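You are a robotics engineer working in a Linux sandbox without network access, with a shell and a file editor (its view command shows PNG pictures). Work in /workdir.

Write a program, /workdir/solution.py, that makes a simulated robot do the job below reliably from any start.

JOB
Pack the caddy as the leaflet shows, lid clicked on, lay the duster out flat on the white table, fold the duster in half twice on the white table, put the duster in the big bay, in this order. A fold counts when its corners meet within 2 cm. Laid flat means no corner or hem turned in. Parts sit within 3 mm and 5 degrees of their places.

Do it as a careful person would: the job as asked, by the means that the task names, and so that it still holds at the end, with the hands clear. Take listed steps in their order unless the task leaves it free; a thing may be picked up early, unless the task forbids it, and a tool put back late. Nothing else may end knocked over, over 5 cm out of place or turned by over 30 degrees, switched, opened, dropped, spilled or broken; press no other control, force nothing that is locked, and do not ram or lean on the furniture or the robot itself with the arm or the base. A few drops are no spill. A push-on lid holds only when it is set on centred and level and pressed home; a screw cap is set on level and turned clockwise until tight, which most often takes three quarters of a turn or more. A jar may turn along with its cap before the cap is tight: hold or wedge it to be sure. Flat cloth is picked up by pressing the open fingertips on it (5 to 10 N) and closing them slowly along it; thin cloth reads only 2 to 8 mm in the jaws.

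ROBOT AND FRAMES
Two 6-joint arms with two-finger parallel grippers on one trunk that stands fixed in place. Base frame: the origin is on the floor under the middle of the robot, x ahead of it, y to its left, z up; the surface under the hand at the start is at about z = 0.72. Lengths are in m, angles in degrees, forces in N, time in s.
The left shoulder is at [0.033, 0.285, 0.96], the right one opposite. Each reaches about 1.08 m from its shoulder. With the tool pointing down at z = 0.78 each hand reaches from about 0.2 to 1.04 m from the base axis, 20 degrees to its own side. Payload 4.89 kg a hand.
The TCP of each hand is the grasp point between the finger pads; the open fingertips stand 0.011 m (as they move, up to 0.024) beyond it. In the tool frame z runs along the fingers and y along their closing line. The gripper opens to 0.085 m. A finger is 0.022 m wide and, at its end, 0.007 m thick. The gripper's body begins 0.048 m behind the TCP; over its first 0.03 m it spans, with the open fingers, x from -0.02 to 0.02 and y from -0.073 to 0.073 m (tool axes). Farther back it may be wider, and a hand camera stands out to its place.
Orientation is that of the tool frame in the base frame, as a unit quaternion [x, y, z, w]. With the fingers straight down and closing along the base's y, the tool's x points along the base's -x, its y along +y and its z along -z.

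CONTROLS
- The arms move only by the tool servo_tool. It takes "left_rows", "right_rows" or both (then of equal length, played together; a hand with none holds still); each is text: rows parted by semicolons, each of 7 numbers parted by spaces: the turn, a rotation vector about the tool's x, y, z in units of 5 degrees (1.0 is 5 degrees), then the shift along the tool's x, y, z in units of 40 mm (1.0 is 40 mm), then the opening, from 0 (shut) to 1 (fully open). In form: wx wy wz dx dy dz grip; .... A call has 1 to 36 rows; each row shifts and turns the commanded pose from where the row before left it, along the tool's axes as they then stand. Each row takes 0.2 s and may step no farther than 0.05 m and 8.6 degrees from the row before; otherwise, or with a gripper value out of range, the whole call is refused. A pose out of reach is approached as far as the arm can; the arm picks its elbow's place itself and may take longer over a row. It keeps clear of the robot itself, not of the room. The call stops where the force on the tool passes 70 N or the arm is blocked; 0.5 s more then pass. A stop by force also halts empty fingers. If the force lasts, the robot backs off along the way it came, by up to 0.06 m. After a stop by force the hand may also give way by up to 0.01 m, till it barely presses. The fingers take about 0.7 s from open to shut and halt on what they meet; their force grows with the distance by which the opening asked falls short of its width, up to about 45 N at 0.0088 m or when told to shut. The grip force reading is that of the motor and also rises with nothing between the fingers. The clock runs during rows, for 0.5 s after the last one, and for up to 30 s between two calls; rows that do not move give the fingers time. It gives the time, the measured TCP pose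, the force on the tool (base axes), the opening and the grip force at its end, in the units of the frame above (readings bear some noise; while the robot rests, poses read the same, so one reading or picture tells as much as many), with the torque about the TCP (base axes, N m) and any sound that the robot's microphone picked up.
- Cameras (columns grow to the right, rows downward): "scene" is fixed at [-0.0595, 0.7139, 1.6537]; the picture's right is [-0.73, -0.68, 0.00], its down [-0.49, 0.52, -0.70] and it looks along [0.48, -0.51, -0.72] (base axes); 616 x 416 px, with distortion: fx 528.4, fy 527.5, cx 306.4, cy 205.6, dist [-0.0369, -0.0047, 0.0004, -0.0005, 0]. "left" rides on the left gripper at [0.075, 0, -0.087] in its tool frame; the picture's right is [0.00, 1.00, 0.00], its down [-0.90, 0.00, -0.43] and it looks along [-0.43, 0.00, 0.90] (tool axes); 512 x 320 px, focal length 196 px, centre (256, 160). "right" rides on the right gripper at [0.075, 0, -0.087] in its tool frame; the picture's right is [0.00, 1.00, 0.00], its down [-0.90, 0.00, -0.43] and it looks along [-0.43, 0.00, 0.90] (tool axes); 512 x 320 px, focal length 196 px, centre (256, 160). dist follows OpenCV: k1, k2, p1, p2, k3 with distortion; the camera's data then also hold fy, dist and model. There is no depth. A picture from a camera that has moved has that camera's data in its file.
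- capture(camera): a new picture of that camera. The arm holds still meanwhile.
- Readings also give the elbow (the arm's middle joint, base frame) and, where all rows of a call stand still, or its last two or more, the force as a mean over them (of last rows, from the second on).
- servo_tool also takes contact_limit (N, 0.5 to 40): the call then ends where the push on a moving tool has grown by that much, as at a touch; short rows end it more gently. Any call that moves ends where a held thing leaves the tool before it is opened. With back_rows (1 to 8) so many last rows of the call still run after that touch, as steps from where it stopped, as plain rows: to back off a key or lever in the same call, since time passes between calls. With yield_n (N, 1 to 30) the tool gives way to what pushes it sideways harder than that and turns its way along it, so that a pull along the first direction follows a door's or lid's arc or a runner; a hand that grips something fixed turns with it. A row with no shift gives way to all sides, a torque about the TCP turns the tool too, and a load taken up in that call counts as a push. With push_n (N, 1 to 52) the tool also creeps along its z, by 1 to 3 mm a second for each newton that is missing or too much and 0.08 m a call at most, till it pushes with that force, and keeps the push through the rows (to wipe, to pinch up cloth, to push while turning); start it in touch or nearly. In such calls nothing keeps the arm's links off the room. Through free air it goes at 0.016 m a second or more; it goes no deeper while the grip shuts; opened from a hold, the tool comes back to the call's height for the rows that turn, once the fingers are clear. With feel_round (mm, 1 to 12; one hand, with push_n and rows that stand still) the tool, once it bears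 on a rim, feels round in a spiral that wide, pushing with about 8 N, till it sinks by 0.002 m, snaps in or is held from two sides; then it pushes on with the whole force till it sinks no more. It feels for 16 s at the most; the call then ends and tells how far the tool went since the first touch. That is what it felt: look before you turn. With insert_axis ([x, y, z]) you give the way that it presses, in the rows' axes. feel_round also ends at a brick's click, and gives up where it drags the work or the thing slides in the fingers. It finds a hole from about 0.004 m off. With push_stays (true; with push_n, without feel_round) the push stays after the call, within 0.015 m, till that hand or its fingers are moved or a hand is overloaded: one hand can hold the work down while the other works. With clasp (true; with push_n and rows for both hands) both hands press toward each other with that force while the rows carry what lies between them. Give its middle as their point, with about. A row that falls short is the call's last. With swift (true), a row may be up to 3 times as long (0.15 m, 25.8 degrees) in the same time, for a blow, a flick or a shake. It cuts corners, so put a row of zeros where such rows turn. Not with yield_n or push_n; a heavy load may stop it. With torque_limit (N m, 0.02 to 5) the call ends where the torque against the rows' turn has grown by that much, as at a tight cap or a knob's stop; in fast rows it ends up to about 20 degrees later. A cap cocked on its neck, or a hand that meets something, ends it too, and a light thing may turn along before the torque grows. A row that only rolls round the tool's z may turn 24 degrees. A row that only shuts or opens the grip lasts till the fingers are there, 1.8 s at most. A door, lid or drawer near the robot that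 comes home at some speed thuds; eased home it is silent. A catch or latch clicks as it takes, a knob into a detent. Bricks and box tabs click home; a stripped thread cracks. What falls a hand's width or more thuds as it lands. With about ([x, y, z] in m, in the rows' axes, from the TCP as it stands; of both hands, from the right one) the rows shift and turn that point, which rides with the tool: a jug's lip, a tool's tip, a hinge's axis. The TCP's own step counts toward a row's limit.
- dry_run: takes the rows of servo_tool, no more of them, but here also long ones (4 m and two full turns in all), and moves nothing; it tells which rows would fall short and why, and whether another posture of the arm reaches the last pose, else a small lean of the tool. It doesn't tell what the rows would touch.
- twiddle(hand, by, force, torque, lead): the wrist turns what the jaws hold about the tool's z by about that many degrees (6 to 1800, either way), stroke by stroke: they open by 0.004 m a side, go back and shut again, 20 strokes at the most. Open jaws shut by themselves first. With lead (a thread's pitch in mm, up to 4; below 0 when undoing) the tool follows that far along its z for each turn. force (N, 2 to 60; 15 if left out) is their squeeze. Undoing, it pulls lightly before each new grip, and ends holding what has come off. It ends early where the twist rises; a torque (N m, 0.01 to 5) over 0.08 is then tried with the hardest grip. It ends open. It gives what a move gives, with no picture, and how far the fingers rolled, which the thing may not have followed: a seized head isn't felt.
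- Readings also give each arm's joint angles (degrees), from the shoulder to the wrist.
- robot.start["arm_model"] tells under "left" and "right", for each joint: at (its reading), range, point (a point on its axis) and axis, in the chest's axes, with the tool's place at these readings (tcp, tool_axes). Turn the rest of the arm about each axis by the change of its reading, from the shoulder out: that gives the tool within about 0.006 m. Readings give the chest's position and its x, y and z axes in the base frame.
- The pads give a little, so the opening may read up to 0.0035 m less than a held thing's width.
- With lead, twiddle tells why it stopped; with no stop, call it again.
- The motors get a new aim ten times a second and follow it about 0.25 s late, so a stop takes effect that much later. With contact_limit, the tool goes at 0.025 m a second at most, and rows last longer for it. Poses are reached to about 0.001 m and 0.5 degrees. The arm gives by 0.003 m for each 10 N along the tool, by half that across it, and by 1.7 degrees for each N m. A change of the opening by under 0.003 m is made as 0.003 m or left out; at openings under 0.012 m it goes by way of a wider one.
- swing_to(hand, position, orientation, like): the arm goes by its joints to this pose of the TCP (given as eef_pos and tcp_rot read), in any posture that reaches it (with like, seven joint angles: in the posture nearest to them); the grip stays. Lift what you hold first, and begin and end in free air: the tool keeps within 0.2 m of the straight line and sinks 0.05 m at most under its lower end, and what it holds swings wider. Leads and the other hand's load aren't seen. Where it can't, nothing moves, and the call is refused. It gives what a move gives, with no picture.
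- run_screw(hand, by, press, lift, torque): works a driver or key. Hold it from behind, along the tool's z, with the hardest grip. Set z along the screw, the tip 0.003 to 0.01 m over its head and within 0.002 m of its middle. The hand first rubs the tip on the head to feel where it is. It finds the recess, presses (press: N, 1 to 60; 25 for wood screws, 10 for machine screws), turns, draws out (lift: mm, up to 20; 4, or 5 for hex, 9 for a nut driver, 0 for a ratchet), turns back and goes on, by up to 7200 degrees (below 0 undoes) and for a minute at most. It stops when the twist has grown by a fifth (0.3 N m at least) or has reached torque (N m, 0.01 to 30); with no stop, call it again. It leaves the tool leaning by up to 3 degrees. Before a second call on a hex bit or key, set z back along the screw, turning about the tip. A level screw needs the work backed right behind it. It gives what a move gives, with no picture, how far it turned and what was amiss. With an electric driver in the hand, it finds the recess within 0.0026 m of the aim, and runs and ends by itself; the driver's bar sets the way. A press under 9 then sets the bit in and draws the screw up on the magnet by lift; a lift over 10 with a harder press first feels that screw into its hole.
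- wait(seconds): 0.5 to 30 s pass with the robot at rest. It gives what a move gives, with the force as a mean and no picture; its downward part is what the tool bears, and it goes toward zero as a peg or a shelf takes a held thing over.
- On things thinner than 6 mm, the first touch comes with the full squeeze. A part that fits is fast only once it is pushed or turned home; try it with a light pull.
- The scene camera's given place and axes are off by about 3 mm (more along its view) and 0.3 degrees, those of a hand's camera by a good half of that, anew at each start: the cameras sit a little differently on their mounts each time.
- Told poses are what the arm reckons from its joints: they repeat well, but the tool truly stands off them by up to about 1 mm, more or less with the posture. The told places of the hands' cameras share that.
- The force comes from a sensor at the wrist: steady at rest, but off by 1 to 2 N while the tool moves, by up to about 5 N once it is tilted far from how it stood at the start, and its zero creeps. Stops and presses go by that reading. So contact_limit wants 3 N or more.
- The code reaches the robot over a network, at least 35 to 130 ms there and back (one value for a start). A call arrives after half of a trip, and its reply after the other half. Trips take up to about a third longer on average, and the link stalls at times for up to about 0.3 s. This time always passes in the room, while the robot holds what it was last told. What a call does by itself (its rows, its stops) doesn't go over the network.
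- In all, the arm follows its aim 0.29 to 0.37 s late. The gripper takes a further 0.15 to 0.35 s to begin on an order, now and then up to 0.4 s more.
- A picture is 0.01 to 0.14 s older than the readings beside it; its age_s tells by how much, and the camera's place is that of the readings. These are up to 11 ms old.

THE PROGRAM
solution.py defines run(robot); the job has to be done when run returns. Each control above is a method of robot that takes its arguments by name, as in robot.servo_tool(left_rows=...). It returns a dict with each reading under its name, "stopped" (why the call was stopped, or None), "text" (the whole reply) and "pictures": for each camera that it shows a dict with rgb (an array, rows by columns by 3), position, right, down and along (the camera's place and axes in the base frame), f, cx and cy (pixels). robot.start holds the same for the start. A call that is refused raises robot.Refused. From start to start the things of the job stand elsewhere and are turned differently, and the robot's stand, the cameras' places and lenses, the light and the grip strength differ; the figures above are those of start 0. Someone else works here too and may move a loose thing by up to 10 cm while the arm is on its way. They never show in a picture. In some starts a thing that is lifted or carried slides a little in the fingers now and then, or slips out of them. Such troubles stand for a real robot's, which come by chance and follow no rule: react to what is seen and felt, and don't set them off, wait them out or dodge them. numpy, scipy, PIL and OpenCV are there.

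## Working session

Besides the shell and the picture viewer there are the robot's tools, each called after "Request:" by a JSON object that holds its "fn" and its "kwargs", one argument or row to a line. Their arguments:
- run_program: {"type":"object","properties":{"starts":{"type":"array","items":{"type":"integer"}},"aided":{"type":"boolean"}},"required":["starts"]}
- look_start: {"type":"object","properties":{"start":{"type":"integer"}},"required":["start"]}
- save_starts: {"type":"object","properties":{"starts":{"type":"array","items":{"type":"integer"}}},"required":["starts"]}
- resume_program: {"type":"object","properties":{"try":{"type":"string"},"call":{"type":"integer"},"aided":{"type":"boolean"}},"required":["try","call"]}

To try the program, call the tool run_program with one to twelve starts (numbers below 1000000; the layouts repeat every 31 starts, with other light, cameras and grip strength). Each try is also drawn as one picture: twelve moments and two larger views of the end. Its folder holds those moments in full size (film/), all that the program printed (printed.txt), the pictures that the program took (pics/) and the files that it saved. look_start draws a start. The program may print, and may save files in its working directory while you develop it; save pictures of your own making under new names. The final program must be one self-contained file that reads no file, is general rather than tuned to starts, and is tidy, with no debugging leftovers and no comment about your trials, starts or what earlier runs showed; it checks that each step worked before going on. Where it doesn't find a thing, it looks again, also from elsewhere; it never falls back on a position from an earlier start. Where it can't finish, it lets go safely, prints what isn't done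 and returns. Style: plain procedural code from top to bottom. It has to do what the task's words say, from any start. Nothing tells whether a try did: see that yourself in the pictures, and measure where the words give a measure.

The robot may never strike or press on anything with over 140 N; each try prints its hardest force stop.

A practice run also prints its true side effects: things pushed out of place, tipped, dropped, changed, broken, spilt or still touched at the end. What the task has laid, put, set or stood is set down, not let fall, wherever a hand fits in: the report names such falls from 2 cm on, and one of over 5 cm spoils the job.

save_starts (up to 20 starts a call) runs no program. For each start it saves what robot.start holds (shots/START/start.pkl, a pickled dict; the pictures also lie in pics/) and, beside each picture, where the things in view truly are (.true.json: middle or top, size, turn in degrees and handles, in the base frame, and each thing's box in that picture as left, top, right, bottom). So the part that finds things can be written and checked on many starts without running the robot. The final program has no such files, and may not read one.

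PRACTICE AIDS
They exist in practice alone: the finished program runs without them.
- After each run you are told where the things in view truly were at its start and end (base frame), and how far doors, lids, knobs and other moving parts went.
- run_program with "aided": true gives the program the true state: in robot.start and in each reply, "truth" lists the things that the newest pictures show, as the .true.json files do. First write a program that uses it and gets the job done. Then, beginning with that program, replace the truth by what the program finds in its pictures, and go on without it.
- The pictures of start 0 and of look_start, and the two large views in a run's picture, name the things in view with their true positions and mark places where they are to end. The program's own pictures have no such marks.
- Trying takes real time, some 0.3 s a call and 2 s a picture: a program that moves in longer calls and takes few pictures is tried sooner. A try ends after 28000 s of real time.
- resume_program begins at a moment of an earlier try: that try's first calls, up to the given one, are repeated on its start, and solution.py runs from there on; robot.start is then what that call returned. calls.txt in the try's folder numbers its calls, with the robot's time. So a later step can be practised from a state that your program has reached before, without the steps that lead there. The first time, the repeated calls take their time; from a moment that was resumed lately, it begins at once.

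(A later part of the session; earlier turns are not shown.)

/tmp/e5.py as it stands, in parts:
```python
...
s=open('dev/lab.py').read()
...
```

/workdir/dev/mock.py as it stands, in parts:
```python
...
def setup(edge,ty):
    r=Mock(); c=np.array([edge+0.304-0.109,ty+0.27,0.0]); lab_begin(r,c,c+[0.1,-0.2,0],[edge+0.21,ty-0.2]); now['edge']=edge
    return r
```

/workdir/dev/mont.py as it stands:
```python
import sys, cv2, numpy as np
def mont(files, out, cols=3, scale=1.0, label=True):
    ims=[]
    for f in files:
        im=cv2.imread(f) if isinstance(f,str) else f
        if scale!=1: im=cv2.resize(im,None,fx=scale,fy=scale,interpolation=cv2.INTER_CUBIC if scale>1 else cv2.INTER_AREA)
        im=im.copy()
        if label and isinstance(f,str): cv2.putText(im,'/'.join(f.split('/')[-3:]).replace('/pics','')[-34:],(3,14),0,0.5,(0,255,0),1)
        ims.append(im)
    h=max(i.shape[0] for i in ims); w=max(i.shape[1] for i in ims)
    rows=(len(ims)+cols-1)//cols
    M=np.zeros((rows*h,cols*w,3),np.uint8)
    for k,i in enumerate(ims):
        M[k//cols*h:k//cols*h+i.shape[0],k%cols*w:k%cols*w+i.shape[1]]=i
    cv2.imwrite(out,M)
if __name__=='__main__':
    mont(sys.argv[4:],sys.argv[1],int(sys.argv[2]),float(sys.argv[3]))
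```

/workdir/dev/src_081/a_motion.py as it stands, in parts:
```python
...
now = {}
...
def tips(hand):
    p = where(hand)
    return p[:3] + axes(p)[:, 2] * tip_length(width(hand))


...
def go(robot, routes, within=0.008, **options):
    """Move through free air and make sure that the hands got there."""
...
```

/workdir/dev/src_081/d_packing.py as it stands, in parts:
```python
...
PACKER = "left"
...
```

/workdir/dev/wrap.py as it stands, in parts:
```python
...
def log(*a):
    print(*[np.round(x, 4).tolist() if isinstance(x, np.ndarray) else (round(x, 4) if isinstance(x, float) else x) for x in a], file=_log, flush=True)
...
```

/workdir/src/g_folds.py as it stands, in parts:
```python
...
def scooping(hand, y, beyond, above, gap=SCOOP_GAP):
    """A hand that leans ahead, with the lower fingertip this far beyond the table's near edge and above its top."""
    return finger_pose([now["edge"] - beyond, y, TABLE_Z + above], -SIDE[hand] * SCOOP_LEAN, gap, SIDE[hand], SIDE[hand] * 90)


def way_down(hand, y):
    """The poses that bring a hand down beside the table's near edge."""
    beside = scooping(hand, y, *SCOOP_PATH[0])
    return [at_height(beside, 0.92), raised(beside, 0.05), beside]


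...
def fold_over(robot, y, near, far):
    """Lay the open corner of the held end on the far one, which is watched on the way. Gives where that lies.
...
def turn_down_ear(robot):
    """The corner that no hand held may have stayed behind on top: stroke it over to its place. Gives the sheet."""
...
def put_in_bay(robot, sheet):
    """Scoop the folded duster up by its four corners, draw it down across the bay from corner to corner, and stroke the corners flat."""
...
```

```bash
cd /workdir/dev; cat > t2.py <<'E'
from mock import *
import env
env.say=lambda t:None; env.snap=lambda *a:None; env.corner_near=lambda v,c,w:c; env.K=lambda:np.zeros((4,3))
env.scoop_corners=lambda robot,sheet,line: go(robot,{PACKER:way_down(PACKER,line)+[scooping(PACKER,line,0.005,0.006,0.0)]},opening=0.0)
for edge,ty in ((0.31,0.0),(0.4,-0.05),(0.56,0.05),(0.56,-0.1)):
    r=setup(edge,ty); c=now['places']['caddy']
    put_in_bay(r,None); print(edge,r.t,r.bad[:2],len(r.bad))
    r=setup(edge,ty); y=now['spot'][1]+0.03
    go(r,{'right':way_down('right',y)+[scooping('right',y,0.005,0.006,0.0)]},opening=0.0)
    t=r.t; far=fold_over(r,y,np.array([edge-0.012,y+0.05]),np.array([edge+0.314,y+0.05])); print('  fold',r.t-t,far,r.bad[:2],tips('right'),tips('left'))
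    cs=far+np.array([[0,0],[-0.165,0],[-0.165,-0.165],[0,-0.165]])
    env.measure_sheet=lambda *a:{'corners':cs,'outline':cs}; env.rumpled=lambda *a:True; now['view']=None
    t=r.t; turn_down_ear(r); print('  ear',r.t-t,r.bad[:2],tips('right'),tips('left'))
E
python3 t2.py
```

```text
0.31 23.599999999999948 [] 0
  fold 17.799999999999955 [ 0.62 -0.12] [('right', ['<module>', 'go', 'move'], [0.29, -0.17, 0.85, -90.0, 30.0, 0.0], [0.16, -122.85]), ('right', ['<module>', 'go', 'move'], [0.29, -0.17, 0.81, -90.0, 30.0, 0.0], [0.149, -122.85])] [ 0.59299988 -0.16999981  0.77983058] [0.45      0.45      1.0689193]
  ear 39.60000000000038 [('right', ['<module>', 'go', 'move'], [0.29, -0.17, 0.85, -90.0, 30.0, 0.0], [0.16, -122.85]), ('right', ['<module>', 'go', 'move'], [0.29, -0.17, 0.81, -90.0, 30.0, 0.0], [0.149, -122.85])] [ 0.58919937 -0.24033912  0.77980753] [0.45      0.45      1.0689193]
0.4 24.599999999999945 [] 0
  fold 17.799999999999955 [ 0.71 -0.17] [('right', ['<module>', 'go', 'move'], [0.38, -0.22, 0.81, -90.0, 30.0, 0.0], [0.163, -104.517])] [ 0.68299991 -0.22000006  0.77983036] [0.45      0.45      1.0689193]
  ear 39.60000000000038 [('right', ['<module>', 'go', 'move'], [0.38, -0.22, 0.81, -90.0, 30.0, 0.0], [0.163, -104.517])] [ 0.67919915 -0.290339    0.77980728] [0.45      0.45      1.0689193]
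0.56 24.599999999999945 [] 0
  fold 19.199999999999946 [ 0.78629134 -0.0552399 ] [] [ 0.75929142 -0.10523984  0.77983057] [0.45      0.45      1.0689193]
  ear 39.600000000000406 [] [ 0.75549077 -0.17557872  0.77980753] [0.45      0.45      1.0689193]
0.56 24.399999999999945 [] 0
  fold 19.599999999999945 [ 0.78629134 -0.2052399 ] [] [ 0.75929127 -0.25523974  0.77983029] [0.45      0.45      1.0689193]
  ear 39.60000000000041 [] [ 0.7554908  -0.32557903  0.77980733] [0.45      0.45      1.0689193]
```

```bash
cd /workdir; tail -c 300 solution.py | head -3; grep -n "AGAIN" solution.py
```

```text
p({h: p['rgb'] for h, p in robot.start.get('pictures', {}).items()}, open('start.pkl', 'wb'))
        _run(Logged(robot))
    except Exception:
2393:    if AGAIN: raise Trouble("again")  # dev
2513:LIMIT = 1e9; GO_ON = False; AGAIN = False
2516:AGAIN = True; LIMIT = 1500
```

Request:
{"fn": "run_program", "kwargs": {
  "starts": [470,474,475,477,478,479,480,482,483,484,485,486],
  "aided": true
}}

```text
start 470: the program ran to its end; ended at 911 s after 513 calls; force stops 0; side effects: wk duster on the floor; picture: runs/082_start470/film.png
truly, at the start (base frame, m): little wax tin middle [0.57, 0.104, 0.736], turned -103.0 degrees; cork block middle [0.665, 0.08, 0.735], turned 73.0 degrees; dark filler stick middle [0.783, 0.088, 0.755], turned -57.0 degrees; wax brush middle [0.741, 0.06, 0.767], turned -57.0 degrees; red wax lid middle [0.573, -0.015, 0.725], turned 78.0 degrees; duster middle [0.653, -0.205, 0.744], its own corners [[0.705, -0.224, 0.728], [0.655, -0.322, 0.721], [0.651, -0.165, 0.747], [0.668, -0.121, 0.721]], 19% lying open; white table top [0.767, -0.01, 0.72], turned -90.0 degrees; big bay top [0.694, 0.26, 0.725], turned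 -90.0 degrees; polishing caddy middle [0.658, 0.26, 0.734], turned -90.0 degrees; brush holder middle [0.762, 0.074, 0.73], turned -57.0 degrees; caddy leaflet middle [0.96, 0.347, 0.853], turned -89.0 degrees
truly, at the end (base frame, m): little wax tin middle [0.545, 0.329, 0.742], turned -134.0 degrees; cork block middle [0.544, 0.266, 0.741], turned 90.0 degrees; dark filler stick middle [0.544, 0.216, 0.756], turned -180.0 degrees; wax brush middle [0.545, 0.176, 0.768], turned -78.0 degrees; red wax lid middle [0.545, 0.329, 0.758], turned 57.0 degrees; duster middle [0.537, 0.47, 0.034], its own corners [[0.489, 0.607, 0.019], [0.659, 0.444, 0.019], [0.495, 0.455, 0.018], [0.544, 0.561, 0.022]], 26% lying open; white table top [0.767, -0.01, 0.72], turned -90.0 degrees; big bay top [0.695, 0.259, 0.725], turned -90.0 degrees; corner cap middle [0.538, -0.825, 0.739], turned -90.0 degrees; polishing caddy middle [0.659, 0.259, 0.734], turned -90.0 degrees
The duster is not folded and put away: the duster is not to be seen.

start 474: the program ran to its end; ended at 1500 s after 813 calls; force stops 0; side effects: none; picture: runs/082_start474/film.png
truly, at the start (base frame, m): little wax tin middle [0.486, 0.102, 0.736], turned -165.0 degrees; cork block middle [0.57, 0.108, 0.735], turned -82.0 degrees; dark filler stick middle [0.724, 0.11, 0.755], turned -72.0 degrees; wax brush middle [0.676, 0.094, 0.767], turned -72.0 degrees; red wax lid middle [0.455, -0.005, 0.725], turned 49.0 degrees; duster middle [0.515, -0.21, 0.745], its own corners [[0.58, -0.203, 0.721], [0.567, -0.315, 0.721], [0.559, -0.193, 0.783], [0.431, -0.117, 0.721]], 23% lying open; white table top [0.667, -0.01, 0.72], turned -90.0 degrees; big bay top [0.594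, 0.26, 0.725], turned -90.0 degrees; caddy leaflet middle [0.873, 0.328, 0.853], turned -89.0 degrees; polishing caddy middle [0.558, 0.26, 0.734], turned -90.0 degrees; brush holder middle [0.7, 0.102, 0.73], turned -72.0 degrees
truly, at the end (base frame, m): little wax tin middle [0.445, 0.33, 0.742], turned -178.0 degrees; cork block middle [0.445, 0.267, 0.741], turned -90.0 degrees; dark filler stick middle [0.445, 0.219, 0.756], turned 179.0 degrees; wax brush middle [0.445, 0.177, 0.768], turned -92.0 degrees; red wax lid middle [0.446, 0.33, 0.759], turned 28.0 degrees; duster middle [0.57, -0.115, 0.723], its own corners [[0.766, -0.235, 0.721], [0.437, -0.286, 0.721], [0.392, 0.005, 0.735], [0.662, 0.02, 0.727]], 85% lying open; white table top [0.667, -0.01, 0.72], turned -90.0 degrees; big bay top [0.595, 0.26, 0.725], turned -90.0 degrees; polishing caddy middle [0.559, 0.26, 0.734], turned -90.0 degrees
bay [3, 4, 7, 13, 14, 14] z[7, 8, 11, 17] 0.27 0.751
done 1061.8
TimeoutError: limit

start 475: the program ran to its end; ended at 1310 s after 739 calls; force stops 0; side effects: wk duster on the floor; picture: runs/082_start475/film.png
truly, at the start (base frame, m): little wax tin middle [0.538, 0.064, 0.736], turned -59.0 degrees; cork block middle [0.798, -0.035, 0.735], turned 148.0 degrees; dark filler stick middle [0.744, 0.09, 0.755], turned -89.0 degrees; wax brush middle [0.694, 0.089, 0.767], turned -89.0 degrees; red wax lid middle [0.415, 0.019, 0.725], turned -107.0 degrees; duster middle [0.569, -0.205, 0.748], its own corners [[0.621, -0.214, 0.724], [0.573, -0.305, 0.721], [0.566, -0.164, 0.794], [0.607, -0.137, 0.721]], 18% lying open; white table top [0.667, -0.01, 0.72], turned -90.0 degrees; big bay top [0.594, 0.26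, 0.725], turned -90.0 degrees; polishing caddy middle [0.558, 0.26, 0.734], turned -90.0 degrees; brush holder middle [0.719, 0.09, 0.73], turned -89.0 degrees; caddy leaflet middle [0.875, 0.353, 0.853], turned -90.0 degrees
truly, at the end (base frame, m): little wax tin middle [0.447, 0.327, 0.742], turned -80.0 degrees; cork block middle [0.447, 0.264, 0.741], turned 90.0 degrees; dark filler stick middle [0.445, 0.216, 0.756], turned 180.0 degrees; wax brush middle [0.445, 0.174, 0.768], turned -110.0 degrees; red wax lid middle [0.447, 0.327, 0.758], turned -129.0 degrees; duster middle [0.36, -0.151, 0.013], its own corners [[0.237, -0.071, 0.046], [0.309, -0.009, 0.002], [0.552, -0.165, 0.001], [0.35, -0.169, 0.005]], 42% lying open; white table top [0.667, -0.01, 0.72], turned -90.0 degrees; big bay top [0.597, 0.258, 0.725], turned -90.0 degrees; polishing caddy middle [0.561, 0.258, 0.734], turned -90.0 degrees; corner cap middle [0.438, -0.825, 0.739], turned -90.0 degrees; upright divider middle [0.603, -0.825, 0.768], turned -90.0 degrees; corner cap middle [0.438, -0.867, 0.739], turned -90.0 degrees
bay [6, 6, 7, 8, 10, 11] z[7, 14, 7, 7] 0.26 0.744
done 786.2
The duster is not folded and put away: the duster is not to be seen.

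start 477: the program ran to its end; ended at 1512 s after 793 calls; force stops 0; side effects: wk duster is still touched; picture: runs/082_start477/film.png
truly, at the start (base frame, m): little wax tin middle [0.555, 0.245, 0.736], turned 140.0 degrees; cork block middle [0.581, 0.162, 0.735], turned 16.0 degrees; dark filler stick middle [0.845, 0.235, 0.755], turned -101.0 degrees; wax brush middle [0.796, 0.245, 0.767], turned -101.0 degrees; red wax lid middle [0.64, 0.249, 0.725], turned -9.0 degrees; duster middle [0.75, -0.007, 0.749], its own corners [[0.792, -0.021, 0.721], [0.723, -0.11, 0.721], [0.792, 0.005, 0.771], [0.712, 0.106, 0.721]], 16% lying open; white table top [0.767, 0.14, 0.72], turned -90.0 degrees; big bay top [0.694, 0.41, 0.725], turned -90.0 degrees; polishing caddy middle [0.658, 0.41, 0.734], turned -90.0 degrees; brush holder middle [0.821, 0.24, 0.73], turned -101.0 degrees
truly, at the end (base frame, m): little wax tin middle [0.546, 0.48, 0.742], turned 120.0 degrees; cork block middle [0.545, 0.417, 0.741], turned -89.0 degrees; dark filler stick middle [0.546, 0.368, 0.756], turned 179.0 degrees; wax brush middle [0.545, 0.327, 0.768], turned -122.0 degrees; red wax lid middle [0.546, 0.48, 0.758], turned -51.0 degrees; duster middle [0.577, -0.002, 0.722], its own corners [[0.503, -0.168, 0.723], [0.508, -0.163, 0.733], [0.499, 0.166, 0.723], [0.505, 0.163, 0.721]], 48% lying open; white table top [0.767, 0.14, 0.72], turned -90.0 degrees; big bay top [0.696, 0.41, 0.725], turned -90.0 degrees; brush holder middle [0.821, 0.24, 0.73], turned -101.0 degrees; polishing caddy middle [0.66, 0.41, 0.734], turned -90.0 degrees
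TimeoutError: limit

start 478: the program ran to its end; ended at 1529 s after 850 calls; force stops 0; side effects: wk duster is still touched; picture: runs/082_start478/film.png
truly, at the start (base frame, m): little wax tin middle [0.407, -0.058, 0.736], turned 60.0 degrees; cork block middle [0.551, 0.048, 0.735], turned 82.0 degrees; dark filler stick middle [0.673, 0.044, 0.755], turned -82.0 degrees; wax brush middle [0.623, 0.037, 0.767], turned -82.0 degrees; red wax lid middle [0.59, -0.051, 0.725], turned 153.0 degrees; duster middle [0.461, -0.231, 0.744], its own corners [[0.506, -0.261, 0.721], [0.442, -0.334, 0.721], [0.481, -0.208, 0.774], [0.446, -0.104, 0.721]], 24% lying open; white table top [0.617, -0.06, 0.72], turned -90.0 degrees; big bay top [0.544, 0.21, 0.725], turned -90.0 degrees; caddy leaflet middle [0.804, 0.307, 0.853], turned -91.0 degrees; polishing caddy middle [0.508, 0.21, 0.734], turned -90.0 degrees; brush holder middle [0.648, 0.041, 0.73], turned -82.0 degrees
truly, at the end (base frame, m): little wax tin middle [0.394, 0.277, 0.742], turned 40.0 degrees; cork block middle [0.393, 0.214, 0.741], turned 90.0 degrees; dark filler stick middle [0.393, 0.165, 0.756], turned -180.0 degrees; wax brush middle [0.394, 0.124, 0.768], turned -101.0 degrees; red wax lid middle [0.394, 0.277, 0.758], turned 132.0 degrees; duster middle [0.503, -0.178, 0.725], its own corners [[0.636, -0.297, 0.734], [0.368, -0.325, 0.721], [0.341, -0.152, 0.722], [0.566, -0.049, 0.721]], 60% lying open; white table top [0.617, -0.06, 0.72], turned -90.0 degrees; big bay top [0.545, 0.208, 0.725], turned -90.0 degrees; brush holder middle [0.648, 0.041, 0.73], turned -82.0 degrees; polishing caddy middle [0.509, 0.208, 0.734], turned -90.0 degrees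; caddy leaflet middle [0.804, 0.307, 0.853], turned -91.0 degrees
bay [3, 4, 6, 17, 18, 18] z[7, 23, 7, 7] 0.26 0.743
done 1246.1
TimeoutError: limit

start 479: the program ran to its end; ended at 1505 s after 824 calls; force stops 0; side effects: none; picture: runs/082_start479/film.png
truly, at the start (base frame, m): little wax tin middle [0.694, -0.044, 0.736], turned -42.0 degrees; cork block middle [0.544, -0.033, 0.735], turned 42.0 degrees; dark filler stick middle [0.7, 0.061, 0.755], turned -82.0 degrees; wax brush middle [0.65, 0.054, 0.767], turned -82.0 degrees; red wax lid middle [0.842, -0.044, 0.725], turned -130.0 degrees; duster middle [0.57, -0.211, 0.742], its own corners [[0.603, -0.23, 0.725], [0.583, -0.304, 0.721], [0.613, -0.204, 0.735], [0.578, -0.151, 0.723]], 15% lying open; white table top [0.717, -0.06, 0.72], turned -90.0 degrees; big bay top [0.644, 0.21, 0.725], turned -90.0 degrees; polishing caddy middle [0.608, 0.21, 0.734], turned -90.0 degrees; brush holder middle [0.675, 0.057, 0.73], turned -82.0 degrees; caddy leaflet middle [0.913, 0.255, 0.853], turned -92.0 degrees
truly, at the end (base frame, m): cork block middle [0.494, 0.216, 0.741], turned 90.0 degrees; duster middle [0.638, -0.182, 0.722], its own corners [[0.476, -0.349, 0.722], [0.477, -0.018, 0.728], [0.805, -0.028, 0.725], [0.794, -0.33, 0.74]], 96% lying open; white table top [0.717, -0.06, 0.72], turned -90.0 degrees; brush holder middle [0.675, 0.057, 0.73], turned -82.0 degrees; polishing caddy middle [0.61, 0.209, 0.734], turned -90.0 degrees
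bay [1, 3, 4, 21, 22, 23] z[8, 7, 7, 26] 0.25 0.746
done 979.5
TimeoutError: limit

start 480: the program ran to its end; ended at 1501 s after 860 calls; force stops 0; side effects: none; picture: runs/082_start480/film.png
truly, at the start (base frame, m): little wax tin middle [0.456, 0.005, 0.736], turned -135.0 degrees; cork block middle [0.628, 0.057, 0.735], turned -75.0 degrees; dark filler stick middle [0.756, 0.112, 0.755], turned -87.0 degrees; wax brush middle [0.706, 0.109, 0.767], turned -87.0 degrees; red wax lid middle [0.768, -0.014, 0.725], turned 24.0 degrees; duster middle [0.601, -0.214, 0.746], its own corners [[0.658, -0.207, 0.721], [0.644, -0.305, 0.721], [0.592, -0.19, 0.778], [0.55, -0.145, 0.721]], 17% lying open; white table top [0.717, -0.01, 0.72], turned -90.0 degrees; big bay top [0.644, 0.26, 0.725], turned -90.0 degrees; polishing caddy middle [0.608, 0.26, 0.734], turned -90.0 degrees; brush holder middle [0.731, 0.111, 0.73], turned -87.0 degrees; caddy leaflet middle [0.911, 0.268, 0.853], turned -91.0 degrees
truly, at the end (base frame, m): little wax tin middle [0.496, 0.33, 0.742], turned -155.0 degrees; cork block middle [0.495, 0.267, 0.741], turned -90.0 degrees; dark filler stick middle [0.495, 0.217, 0.756], turned 179.0 degrees; wax brush middle [0.494, 0.176, 0.768], turned -107.0 degrees; red wax lid middle [0.496, 0.33, 0.758], turned -2.0 degrees; duster middle [0.613, -0.103, 0.723], its own corners [[0.444, -0.25, 0.721], [0.773, -0.251, 0.727], [0.769, 0.059, 0.727], [0.444, 0.018, 0.721]], 86% lying open; white table top [0.717, -0.01, 0.72], turned -90.0 degrees; big bay top [0.646, 0.259, 0.725], turned -90.0 degrees; brush holder middle [0.731, 0.111, 0.73], turned -87.0 degrees; polishing caddy middle [0.61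, 0.26, 0.734], turned -90.0 degrees; caddy leaflet middle [0.911, 0.268, 0.853], turned -91.0 degrees
bay [7, 7, 8, 8, 9, 13] z[7, 8, 14, 16] 0.25 0.749
done 1072.3
TimeoutError: limit

start 482: the program ran to its end; ended at 1519 s after 796 calls; force stops 0; side effects: wk duster is still touched; picture: runs/082_start482/film.png
truly, at the start (base frame, m): little wax tin middle [0.616, 0.1, 0.736], turned -20.0 degrees; cork block middle [0.98, 0.083, 0.735], turned 51.0 degrees; dark filler stick middle [0.774, 0.163, 0.755], turned -87.0 degrees; wax brush middle [0.724, 0.16, 0.767], turned -87.0 degrees; red wax lid middle [0.798, 0.045, 0.725], turned 13.0 degrees; duster middle [0.73, -0.175, 0.746], its own corners [[0.777, -0.214, 0.721], [0.706, -0.269, 0.721], [0.79, -0.238, 0.721], [0.751, -0.086, 0.725]], 16% lying open; white table top [0.817, 0.04, 0.72], turned -90.0 degrees; big bay top [0.744, 0.31, 0.725], turned -90.0 degrees; polishing caddy middle [0.708, 0.31, 0.734], turned -90.0 degrees; brush holder middle [0.749, 0.162, 0.73], turned -87.0 degrees; caddy leaflet middle [1.022, 0.395, 0.853], turned -91.0 degrees
truly, at the end (base frame, m): little wax tin middle [0.594, 0.379, 0.742], turned -39.0 degrees; cork block middle [0.594, 0.316, 0.741], turned 90.0 degrees; dark filler stick middle [0.594, 0.267, 0.756], turned 180.0 degrees; wax brush middle [0.595, 0.227, 0.768], turned -108.0 degrees; red wax lid middle [0.594, 0.379, 0.758], turned -5.0 degrees; duster middle [0.701, -0.082, 0.723], its own corners [[0.544, -0.254, 0.729], [0.839, -0.229, 0.726], [0.84, 0.074, 0.754], [0.539, 0.079, 0.728]], 94% lying open; white table top [0.817, 0.04, 0.72], turned -90.0 degrees; big bay top [0.745, 0.31, 0.725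], turned -90.0 degrees; brush holder middle [0.749, 0.161, 0.73], turned -87.0 degrees; polishing caddy middle [0.709, 0.309, 0.734], turned -90.0 degrees; caddy leaflet middle [1.022, 0.395, 0.853], turned -91.0 degrees
bay [1, 2, 14, 14, 14, 15] z[7, 7, 17, 16] 0.25 0.743
done 1205.7
TimeoutError: limit

start 483: the program ran to its end; ended at 1504 s after 832 calls; force stops 0; side effects: none; picture: runs/082_start483/film.png
truly, at the start (base frame, m): little wax tin middle [0.769, -0.009, 0.736], turned 12.0 degrees; cork block middle [0.633, 0.043, 0.735], turned -10.0 degrees; dark filler stick middle [0.778, 0.097, 0.755], turned -105.0 degrees; wax brush middle [0.73, 0.109, 0.767], turned -105.0 degrees; red wax lid middle [0.54, 0.081, 0.725], turned 111.0 degrees; duster middle [0.73, -0.173, 0.743], its own corners [[0.766, -0.186, 0.721], [0.723, -0.273, 0.721], [0.75, -0.15, 0.776], [0.714, -0.075, 0.721]], 20% lying open; white table top [0.767, -0.01, 0.72], turned -90.0 degrees; big bay top [0.694, 0.26, 0.725], turned -90.0 degrees; polishing caddy middle [0.658, 0.26, 0.734], turned -90.0 degrees; brush holder middle [0.754, 0.103, 0.73], turned -105.0 degrees; caddy leaflet middle [0.927, 0.359, 0.853], turned -90.0 degrees
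truly, at the end (base frame, m): little wax tin middle [0.544, 0.33, 0.742], turned -7.0 degrees; cork block middle [0.543, 0.267, 0.741], turned -90.0 degrees; dark filler stick middle [0.544, 0.218, 0.756], turned 180.0 degrees; wax brush middle [0.543, 0.177, 0.768], turned -125.0 degrees; red wax lid middle [0.544, 0.33, 0.758], turned 91.0 degrees; duster middle [0.653, -0.14, 0.721], its own corners [[0.49, 0.032, 0.724], [0.493, -0.295, 0.732], [0.817, -0.308, 0.731], [0.816, 0.022, 0.734]], 98% lying open; white table top [0.767, -0.01, 0.72], turned -90.0 degrees; big bay top [0.694, 0.26, 0.725], turned -90.0 degrees; polishing caddy middle [0.658, 0.26, 0.734], turned -90.0 degrees
bay [1, 5, 7, 8, 10, 11] z[13, 7, 7, 9] 0.26 0.743
done 669.1
TimeoutError: limit

start 484: the program ran to its end; ended at 1500 s after 805 calls; force stops 0; side effects: none; picture: runs/082_start484/film.png
truly, at the start (base frame, m): little wax tin middle [0.623, 0.124, 0.736], turned 171.0 degrees; cork block middle [0.896, 0.04, 0.735], turned -17.0 degrees; dark filler stick middle [0.906, 0.144, 0.755], turned -92.0 degrees; wax brush middle [0.856, 0.146, 0.767], turned -92.0 degrees; red wax lid middle [0.731, 0.062, 0.725], turned -29.0 degrees; duster middle [0.85, -0.116, 0.74], its own corners [[0.896, -0.117, 0.726], [0.871, -0.215, 0.721], [0.824, -0.099, 0.746], [0.765, -0.018, 0.721]], 23% lying open; white table top [0.867, 0.04, 0.72], turned -90.0 degrees; big bay top [0.794, 0.31, 0.725], turned -90.0 degrees; polishing caddy middle [0.758, 0.31, 0.734], turned -90.0 degrees
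truly, at the end (base frame, m): little wax tin middle [0.645, 0.377, 0.742], turned 165.0 degrees; cork block middle [0.645, 0.314, 0.741], turned -90.0 degrees; dark filler stick middle [0.644, 0.265, 0.756], turned -180.0 degrees; wax brush middle [0.645, 0.224, 0.768], turned -112.0 degrees; red wax lid middle [0.645, 0.377, 0.758], turned -50.0 degrees; duster middle [0.696, -0.081, 0.725], its own corners [[0.62, -0.281, 0.721], [0.829, -0.142, 0.729], [0.708, 0.138, 0.726], [0.766, -0.006, 0.727]], 58% lying open; white table top [0.867, 0.04, 0.72], turned -90.0 degrees; big bay top [0.795, 0.308, 0.725], turned -90.0 degrees; brush holder middle [0.881, 0.145, 0.73], turned -92.0 degrees; polishing caddy middle [0.759, 0.308, 0.734], turned -90.0 degrees
TimeoutError: limit

start 485: the program ran to its end; ended at 1501 s after 798 calls; force stops 0; side effects: wk duster is still touched; picture: runs/082_start485/film.png
truly, at the start (base frame, m): little wax tin middle [0.588, 0.177, 0.736], turned 71.0 degrees; cork block middle [0.943, 0.198, 0.735], turned -178.0 degrees; dark filler stick middle [0.793, 0.175, 0.755], turned -120.0 degrees; wax brush middle [0.749, 0.2, 0.767], turned -120.0 degrees; red wax lid middle [0.878, 0.097, 0.725], turned 140.0 degrees; duster middle [0.671, -0.041, 0.744], its own corners [[0.738, -0.048, 0.721], [0.698, -0.154, 0.721], [0.747, -0.045, 0.734], [0.596, 0.088, 0.735]], 20% lying open; white table top [0.817, 0.09, 0.72], turned -90.0 degrees; big bay top [0.744, 0.36, 0.725], turned -90.0 degrees; polishing caddy middle [0.708, 0.36, 0.734], turned -90.0 degrees; brush holder middle [0.771, 0.187, 0.73], turned -120.0 degrees; caddy leaflet middle [1.002, 0.46, 0.853], turned -90.0 degrees
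truly, at the end (base frame, m): little wax tin middle [0.596, 0.43, 0.742], turned 52.0 degrees; cork block middle [0.596, 0.367, 0.741], turned 90.0 degrees; dark filler stick middle [0.595, 0.318, 0.756], turned 89.0 degrees; wax brush middle [0.595, 0.277, 0.768], turned -139.0 degrees; red wax lid middle [0.596, 0.43, 0.758], turned 123.0 degrees; duster middle [0.654, -0.049, 0.723], its own corners [[0.73, 0.023, 0.728], [0.739, 0.028, 0.723], [0.732, 0.029, 0.721], [0.732, 0.027, 0.721]], 27% lying open; white table top [0.817, 0.09, 0.72], turned -90.0 degrees; big bay top [0.747, 0.36, 0.725], turned -90.0 degrees; brush holder middle [0.771, 0.187, 0.73], turned -120.0 degrees; polishing caddy middle [0.711, 0.36, 0.734], turned -90.0 degrees
bay [1, 5, 5, 6, 11, 11] z[17, 12, 7, 7] 0.26 0.742
done 634.4
TimeoutError: limit

start 486: the program ran to its end; ended at 1502 s after 772 calls; force stops 0; side effects: wk duster is still touched; picture: runs/082_start486/film.png
truly, at the start (base frame, m): little wax tin middle [0.639, 0.104, 0.736], turned 165.0 degrees; cork block middle [0.875, 0.033, 0.735], turned 48.0 degrees; dark filler stick middle [0.796, 0.127, 0.755], turned -88.0 degrees; wax brush middle [0.746, 0.125, 0.767], turned -88.0 degrees; red wax lid middle [0.554, 0.128, 0.725], turned 132.0 degrees; duster middle [0.757, -0.157, 0.743], its own corners [[0.807, -0.202, 0.721], [0.729, -0.25, 0.721], [0.739, -0.121, 0.778], [0.811, -0.093, 0.723]], 18% lying open; white table top [0.817, 0.04, 0.72], turned -90.0 degrees; big bay top [0.744, 0.31, 0.725], turned -90.0 degrees; polishing caddy middle [0.708, 0.31, 0.734], turned -90.0 degrees; brush holder middle [0.771, 0.126, 0.73], turned -88.0 degrees; caddy leaflet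 middle [1.017, 0.396, 0.853], turned -91.0 degrees
truly, at the end (base frame, m): little wax tin middle [0.594, 0.378, 0.742], turned 145.0 degrees; cork block middle [0.593, 0.315, 0.741], turned 90.0 degrees; dark filler stick middle [0.593, 0.267, 0.756], turned 180.0 degrees; wax brush middle [0.594, 0.226, 0.768], turned -108.0 degrees; red wax lid middle [0.594, 0.378, 0.758], turned 111.0 degrees; duster middle [0.789, -0.061, 0.724], its own corners [[0.816, -0.254, 0.721], [0.875, 0.056, 0.722], [0.58, 0.022, 0.721], [0.85, 0.038, 0.731]], 46% lying open; white table top [0.817, 0.04, 0.72], turned -90.0 degrees; big bay top [0.744, 0.308, 0.725], turned -90.0 degrees; brush holder middle [0.771, 0.126, 0.73], turned -88.0 degrees; polishing caddy middle [0.708, 0.308, 0.734], turned -90.0 degrees; caddy leaflet middle [1.017, 0.396, 0.853], turned -91.0 degrees
bay [1, 5, 6, 11, 14, 14] z[7, 7, 7, 14] 0.26 0.74
done 694.0
TimeoutError: limit
```

```bash
cd /workdir; cat > dev/story.py <<'E'
import sys,re,glob
for d in sorted(glob.glob('/workdir/runs/%s_*'%sys.argv[1])):
    if len(sys.argv)>2 and d[-3:] not in sys.argv[2:]: continue
    t=0; out=[]; last=None
    for l in open(d+'/log.txt'):
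        m=re.match(r'#\d+ (\d+\.\d+) ',l)
        if m: t=float(m.group(1))
        if l.startswith('SPOT'): out.append('[%d]'%t)
        elif l.startswith('SHEET '): last=float(l.split()[1]); out.append('%d'%round(last*100))
        elif l.startswith('IRON'): out.append('i')
        elif l.startswith('UNCURL'): out.append('u')
        elif l.startswith('SQUARE'): out.append('q')
        elif l.startswith('LAY'):
            n=l.count('[')-2; out.append('L%d%s'%(n,'c' if 'way [1.0' in l else '')+'#'+l.split()[1])
        elif l.startswith('MEET'):
            w=l.split(); d6=eval(l[l.index('['):l.index(']')+1])
            if w[1]!='trouble': out.append('%s(%s)@%d'%(w[1].upper(),'' if w[1]=='flat' else d6[1] if w[1]=='fold1' else d6[-1],t))
        elif l.startswith('ROUGH') and int(l.split()[1])>120: out.append('r'+l.split()[1])
        elif l.startswith('SAY ear'): out.append('EAR')
        elif l.startswith('TROUBLE'): out.append('<<%s @%d>>\n     '%(l[8:].strip()[:70],t))
        elif l.startswith('DONE'): out.append('DONE')
    print(d[-3:],' '.join(out))
E
python3 dev/story.py 082
```

```text
470 [184] 18 L2#25 47 L2#34 98 u u FLAT()@403 L2c#51 FOLD1(7)@470 FOLD2(10)@576 <<the corners did not meet in fold 2 @576>>
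      25 L1#76 33 L2c#81 <<the duster is not to be seen @712>>
      <<the duster is not to be seen @721>>
      <<the duster is not to be seen @730>>
      <<the duster is not to be seen @738>>
      <<the duster is not to be seen @746>>
      <<the duster is not to be seen @755>>
      <<the duster would not lie flat @759>>
      <<the duster is not to be seen @772>>
      <<the duster is not to be seen @787>>
      <<the duster is not to be seen @802>>
      <<the duster is not to be seen @816>>
      <<the duster is not to be seen @831>>
      <<the duster is not to be seen @846>>
      <<the duster is not to be seen @861>>
      <<the duster is not to be seen @875>>
      <<the duster is not to be seen @890>>
      <<the duster is not to be seen @905>>
     
474 [193] 23 L2c#24 57 L2c#34 91 i 91 i 99 u FLAT()@415 L2c#53 FOLD1(41)@489 <<the corners did not meet in fold 1 @489>>
      52 L2c#68 <<the pinch did not take @520>>
      52 L2c#70 <<the pinch did not take @542>>
      51 L1#72 <<the pinch did not take @564>>
      51 L1#74 32 L2c#79 54 L2c#88 100 FLAT()@770 L2c#99 FOLD1(5)@833 FOLD2(16)@940 BAY(14)@1061 DONE <<again @1061>>
      L0#142 27 L2c#147 35 L2c#156 37 L2c#165 36 L1#174 33 L1#179 <<the pinch did not take @1399>>
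      32 L2#181 85 i
475 [199] 17 L1#24 21 L2#29 60 L2#39 96 u L2c#53 98 FLAT()@509 L2c#64 FOLD1(9)@572 FOLD2(11)@672 BAY(11)@786 DONE <<again @786>>
      L0#105 24 L1#110 36 L2c#115 42 L2c#124 47 L2c#133 47 L2c#142 <<the duster slipped @1110>>
      <<the duster is not to be seen @1128>>
      <<the duster is not to be seen @1136>>
      <<the duster is not to be seen @1145>>
      <<the duster is not to be seen @1153>>
      <<the duster is not to be seen @1161>>
      <<the duster would not lie flat @1164>>
      <<the duster is not to be seen @1177>>
      <<the duster is not to be seen @1191>>
      <<the duster is not to be seen @1205>>
      <<the duster is not to be seen @1219>>
      <<the duster is not to be seen @1233>>
      <<the duster is not to be seen @1247>>
      <<the duster is not to be seen @1261>>
      <<the duster is not to be seen @1275>>
      <<the duster is not to be seen @1289>>
      <<the duster is not to be seen @1303>>
     
477 [197] 16 L2c#25 48 L2c#35 100 u q FLAT()@421 L2c#51 FOLD1(5)@492 FOLD2(15)@600 <<the corners did not meet in fold 2 @600>>
      25 L1#77 52 L2c#82 84 i 83 i 83 L2c#96 101 FLAT()@837 L2c#107 FOLD1(8)@899 FOLD2(17)@1005 <<the corners did not meet in fold 2 @1005>>
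      26 L1#133 <<the pinch did not take @1034>>
      26 L1#135 27 L1#140 40 L2c#145 49 L2c#154 83 L2c#163 100 i 102 u L2c#179 101 FLAT()@1469 L2c#190
478 [170] 23 L2#24 32 L2#34 64 L2c#43 67 L2c#52 <<the pinch did not take @417>>
      66 L1#55 44 L1#60 53 L2c#65 89 i 92 i 92 i 93 i 93 i 94 i 94 u u L2c#92 99 FLAT()@812 L2c#103 FOLD1(15)@877 <<the corners did not meet in fold 1 @877>>
      50 L2c#118 97 i 98 FLAT()@985 L2c#131 FOLD1(6)@1049 FOLD2(21)@1159 BAY(18)@1246 DONE <<again @1246>>
      L0#168 23 L2c#173 27 L1#182 27 L2c#187 38 L2c#196
479 [182] 14 L1#25 31 L2c#30 49 L2c#40 78 L2c#50 95 i 95 i 95 i 94 L2c#65 89 i 91 i 92 i 97 u FLAT()@647 L2c#85 L2c#89 FOLD1(7)@767 FOLD2(26)@897 BAY(23)@979 DONE <<again @979>>
      L0#126 30 L2c#131 37 L2c#140 49 L2c#149 98 FLAT()@1252 L2c#160 FOLD1(6)@1316 <<the corners did not meet in fold 1 @1316>>
      47 L2c#173 88 i 88 i 95 i 95 i 95 i 96 i 96 L2c#196
480 [157] 16 L1#26 31 L2c#31 45 L2c#40 98 FLAT()@342 L2c#51 FOLD1(11)@399 <<the corners did not meet in fold 1 @399>>
      48 L2c#64 87 i 90 i 96 L2c#79 98 FLAT()@599 L2c#90 FOLD1(20)@659 <<the corners did not meet in fold 1 @659>>
      48 L2c#103 <<the pinch did not take @698>>
      47 L2c#106 97 q FLAT()@797 L2c#119 FOLD1(7)@863 FOLD2(12)@991 BAY(13)@1072 DONE <<again @1072>>
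      L0#157 19 L1#162 24 L1#167 39 L2c#172 38 L2c#181 95 i 47 i 51 i 52 i 52 i 54 i 55 L2c#202
482 [191] 14 L1#25 30 L2c#30 50 L2c#40 98 FLAT()@392 L2c#51 FOLD1(5)@461 <<the corners did not meet in fold 1 @461>>
      49 L2c#64 89 i 94 i 98 u u q FLAT()@664 L2c#87 FOLD1(6)@731 <<the corners did not meet in fold 1 @731>>
      48 L2c#101 <<the pinch did not take @772>>
      48 L2c#104 99 q FLAT()@879 L2c#117 FOLD1(13)@947 FOLD2(16)@1086 BAY(15)@1205 DONE <<again @1205>>
      L0#161 26 L2c#166 34 L2c#175 90 i 90 i 90 i 90 i 90 L2c#192
483 [158] 19 L1#26 29 L2c#31 76 L2c#40 100 FLAT()@358 L2c#51 FOLD1(11)@422 FOLD2(10)@547 BAY(11)@669 DONE <<again @669>>
      L0#97 28 L2c#102 38 L2c#112 69 L2c#121 83 L2c#130 98 FLAT()@1003 L2c#141 <<the arm did not get where it was sent (stopped in row 18 (right hand): @1041>>
      16 L2c#146 38 L2c#155 96 u FLAT()@1254 L2c#169 FOLD1(26)@1319 <<the corners did not meet in fold 1 @1319>>
      48 L2c#184 88 i 91 i 95 L2c#199
484 [184] 23 L1#26 39 L2c#31 85 i 84 i 84 L2c#44 83 L2c#53 101 u u FLAT()@536 L2c#70 FOLD1(9)@610 r878 EAR <<the corners did not meet in fold 2 @754>>
      25 L1#101 40 L2c#106 36 L2c#115 47 L2c#124 97 u L2c#139 100 FLAT()@1143 L2c#150 FOLD1(15)@1213 <<the corners did not meet in fold 2 @1330>>
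      25 L1#177 <<the arm did not get where it was sent (stopped in row 27 (right hand): @1369>>
      31 L2#179 38 L2#189
485 [200] 19 L2c#25 59 L2c#34 99 u FLAT()@378 L2c#48 FOLD1(6)@441 FOLD2(10)@547 BAY(11)@634 DONE <<again @634>>
      L0#83 32 L2c#88 32 L2c#97 42 L2c#106 64 L2c#115 65 L2c#124 99 q FLAT()@1077 L2c#137 FOLD1(14)@1145 <<the corners did not meet in fold 1 @1145>>
      50 L2c#152 <<the pinch did not take @1185>>
      48 L2c#155 88 i 88 i 98 FLAT()@1299 L2c#170 FOLD1(6)@1365 FOLD2(12)@1483 <<the corners did not meet in fold 2 @1483>>
      25 L1#196
486 [181] 17 L1#25 33 L2c#30 66 L2c#39 90 i 97 FLAT()@413 L2c#52 FOLD1(8)@482 FOLD2(15)@601 BAY(14)@694 DONE <<again @694>>
      L0#87 25 L2c#92 38 L2c#101 88 i 94 i 94 i 94 i 94 L2c#118 99 FLAT()@1056 L2c#129 FOLD1(3)@1123 <<the corners did not meet in fold 2 @1240>>
      25 L1#154 36 L2c#159 45 L2c#168 46 L2c#178
```

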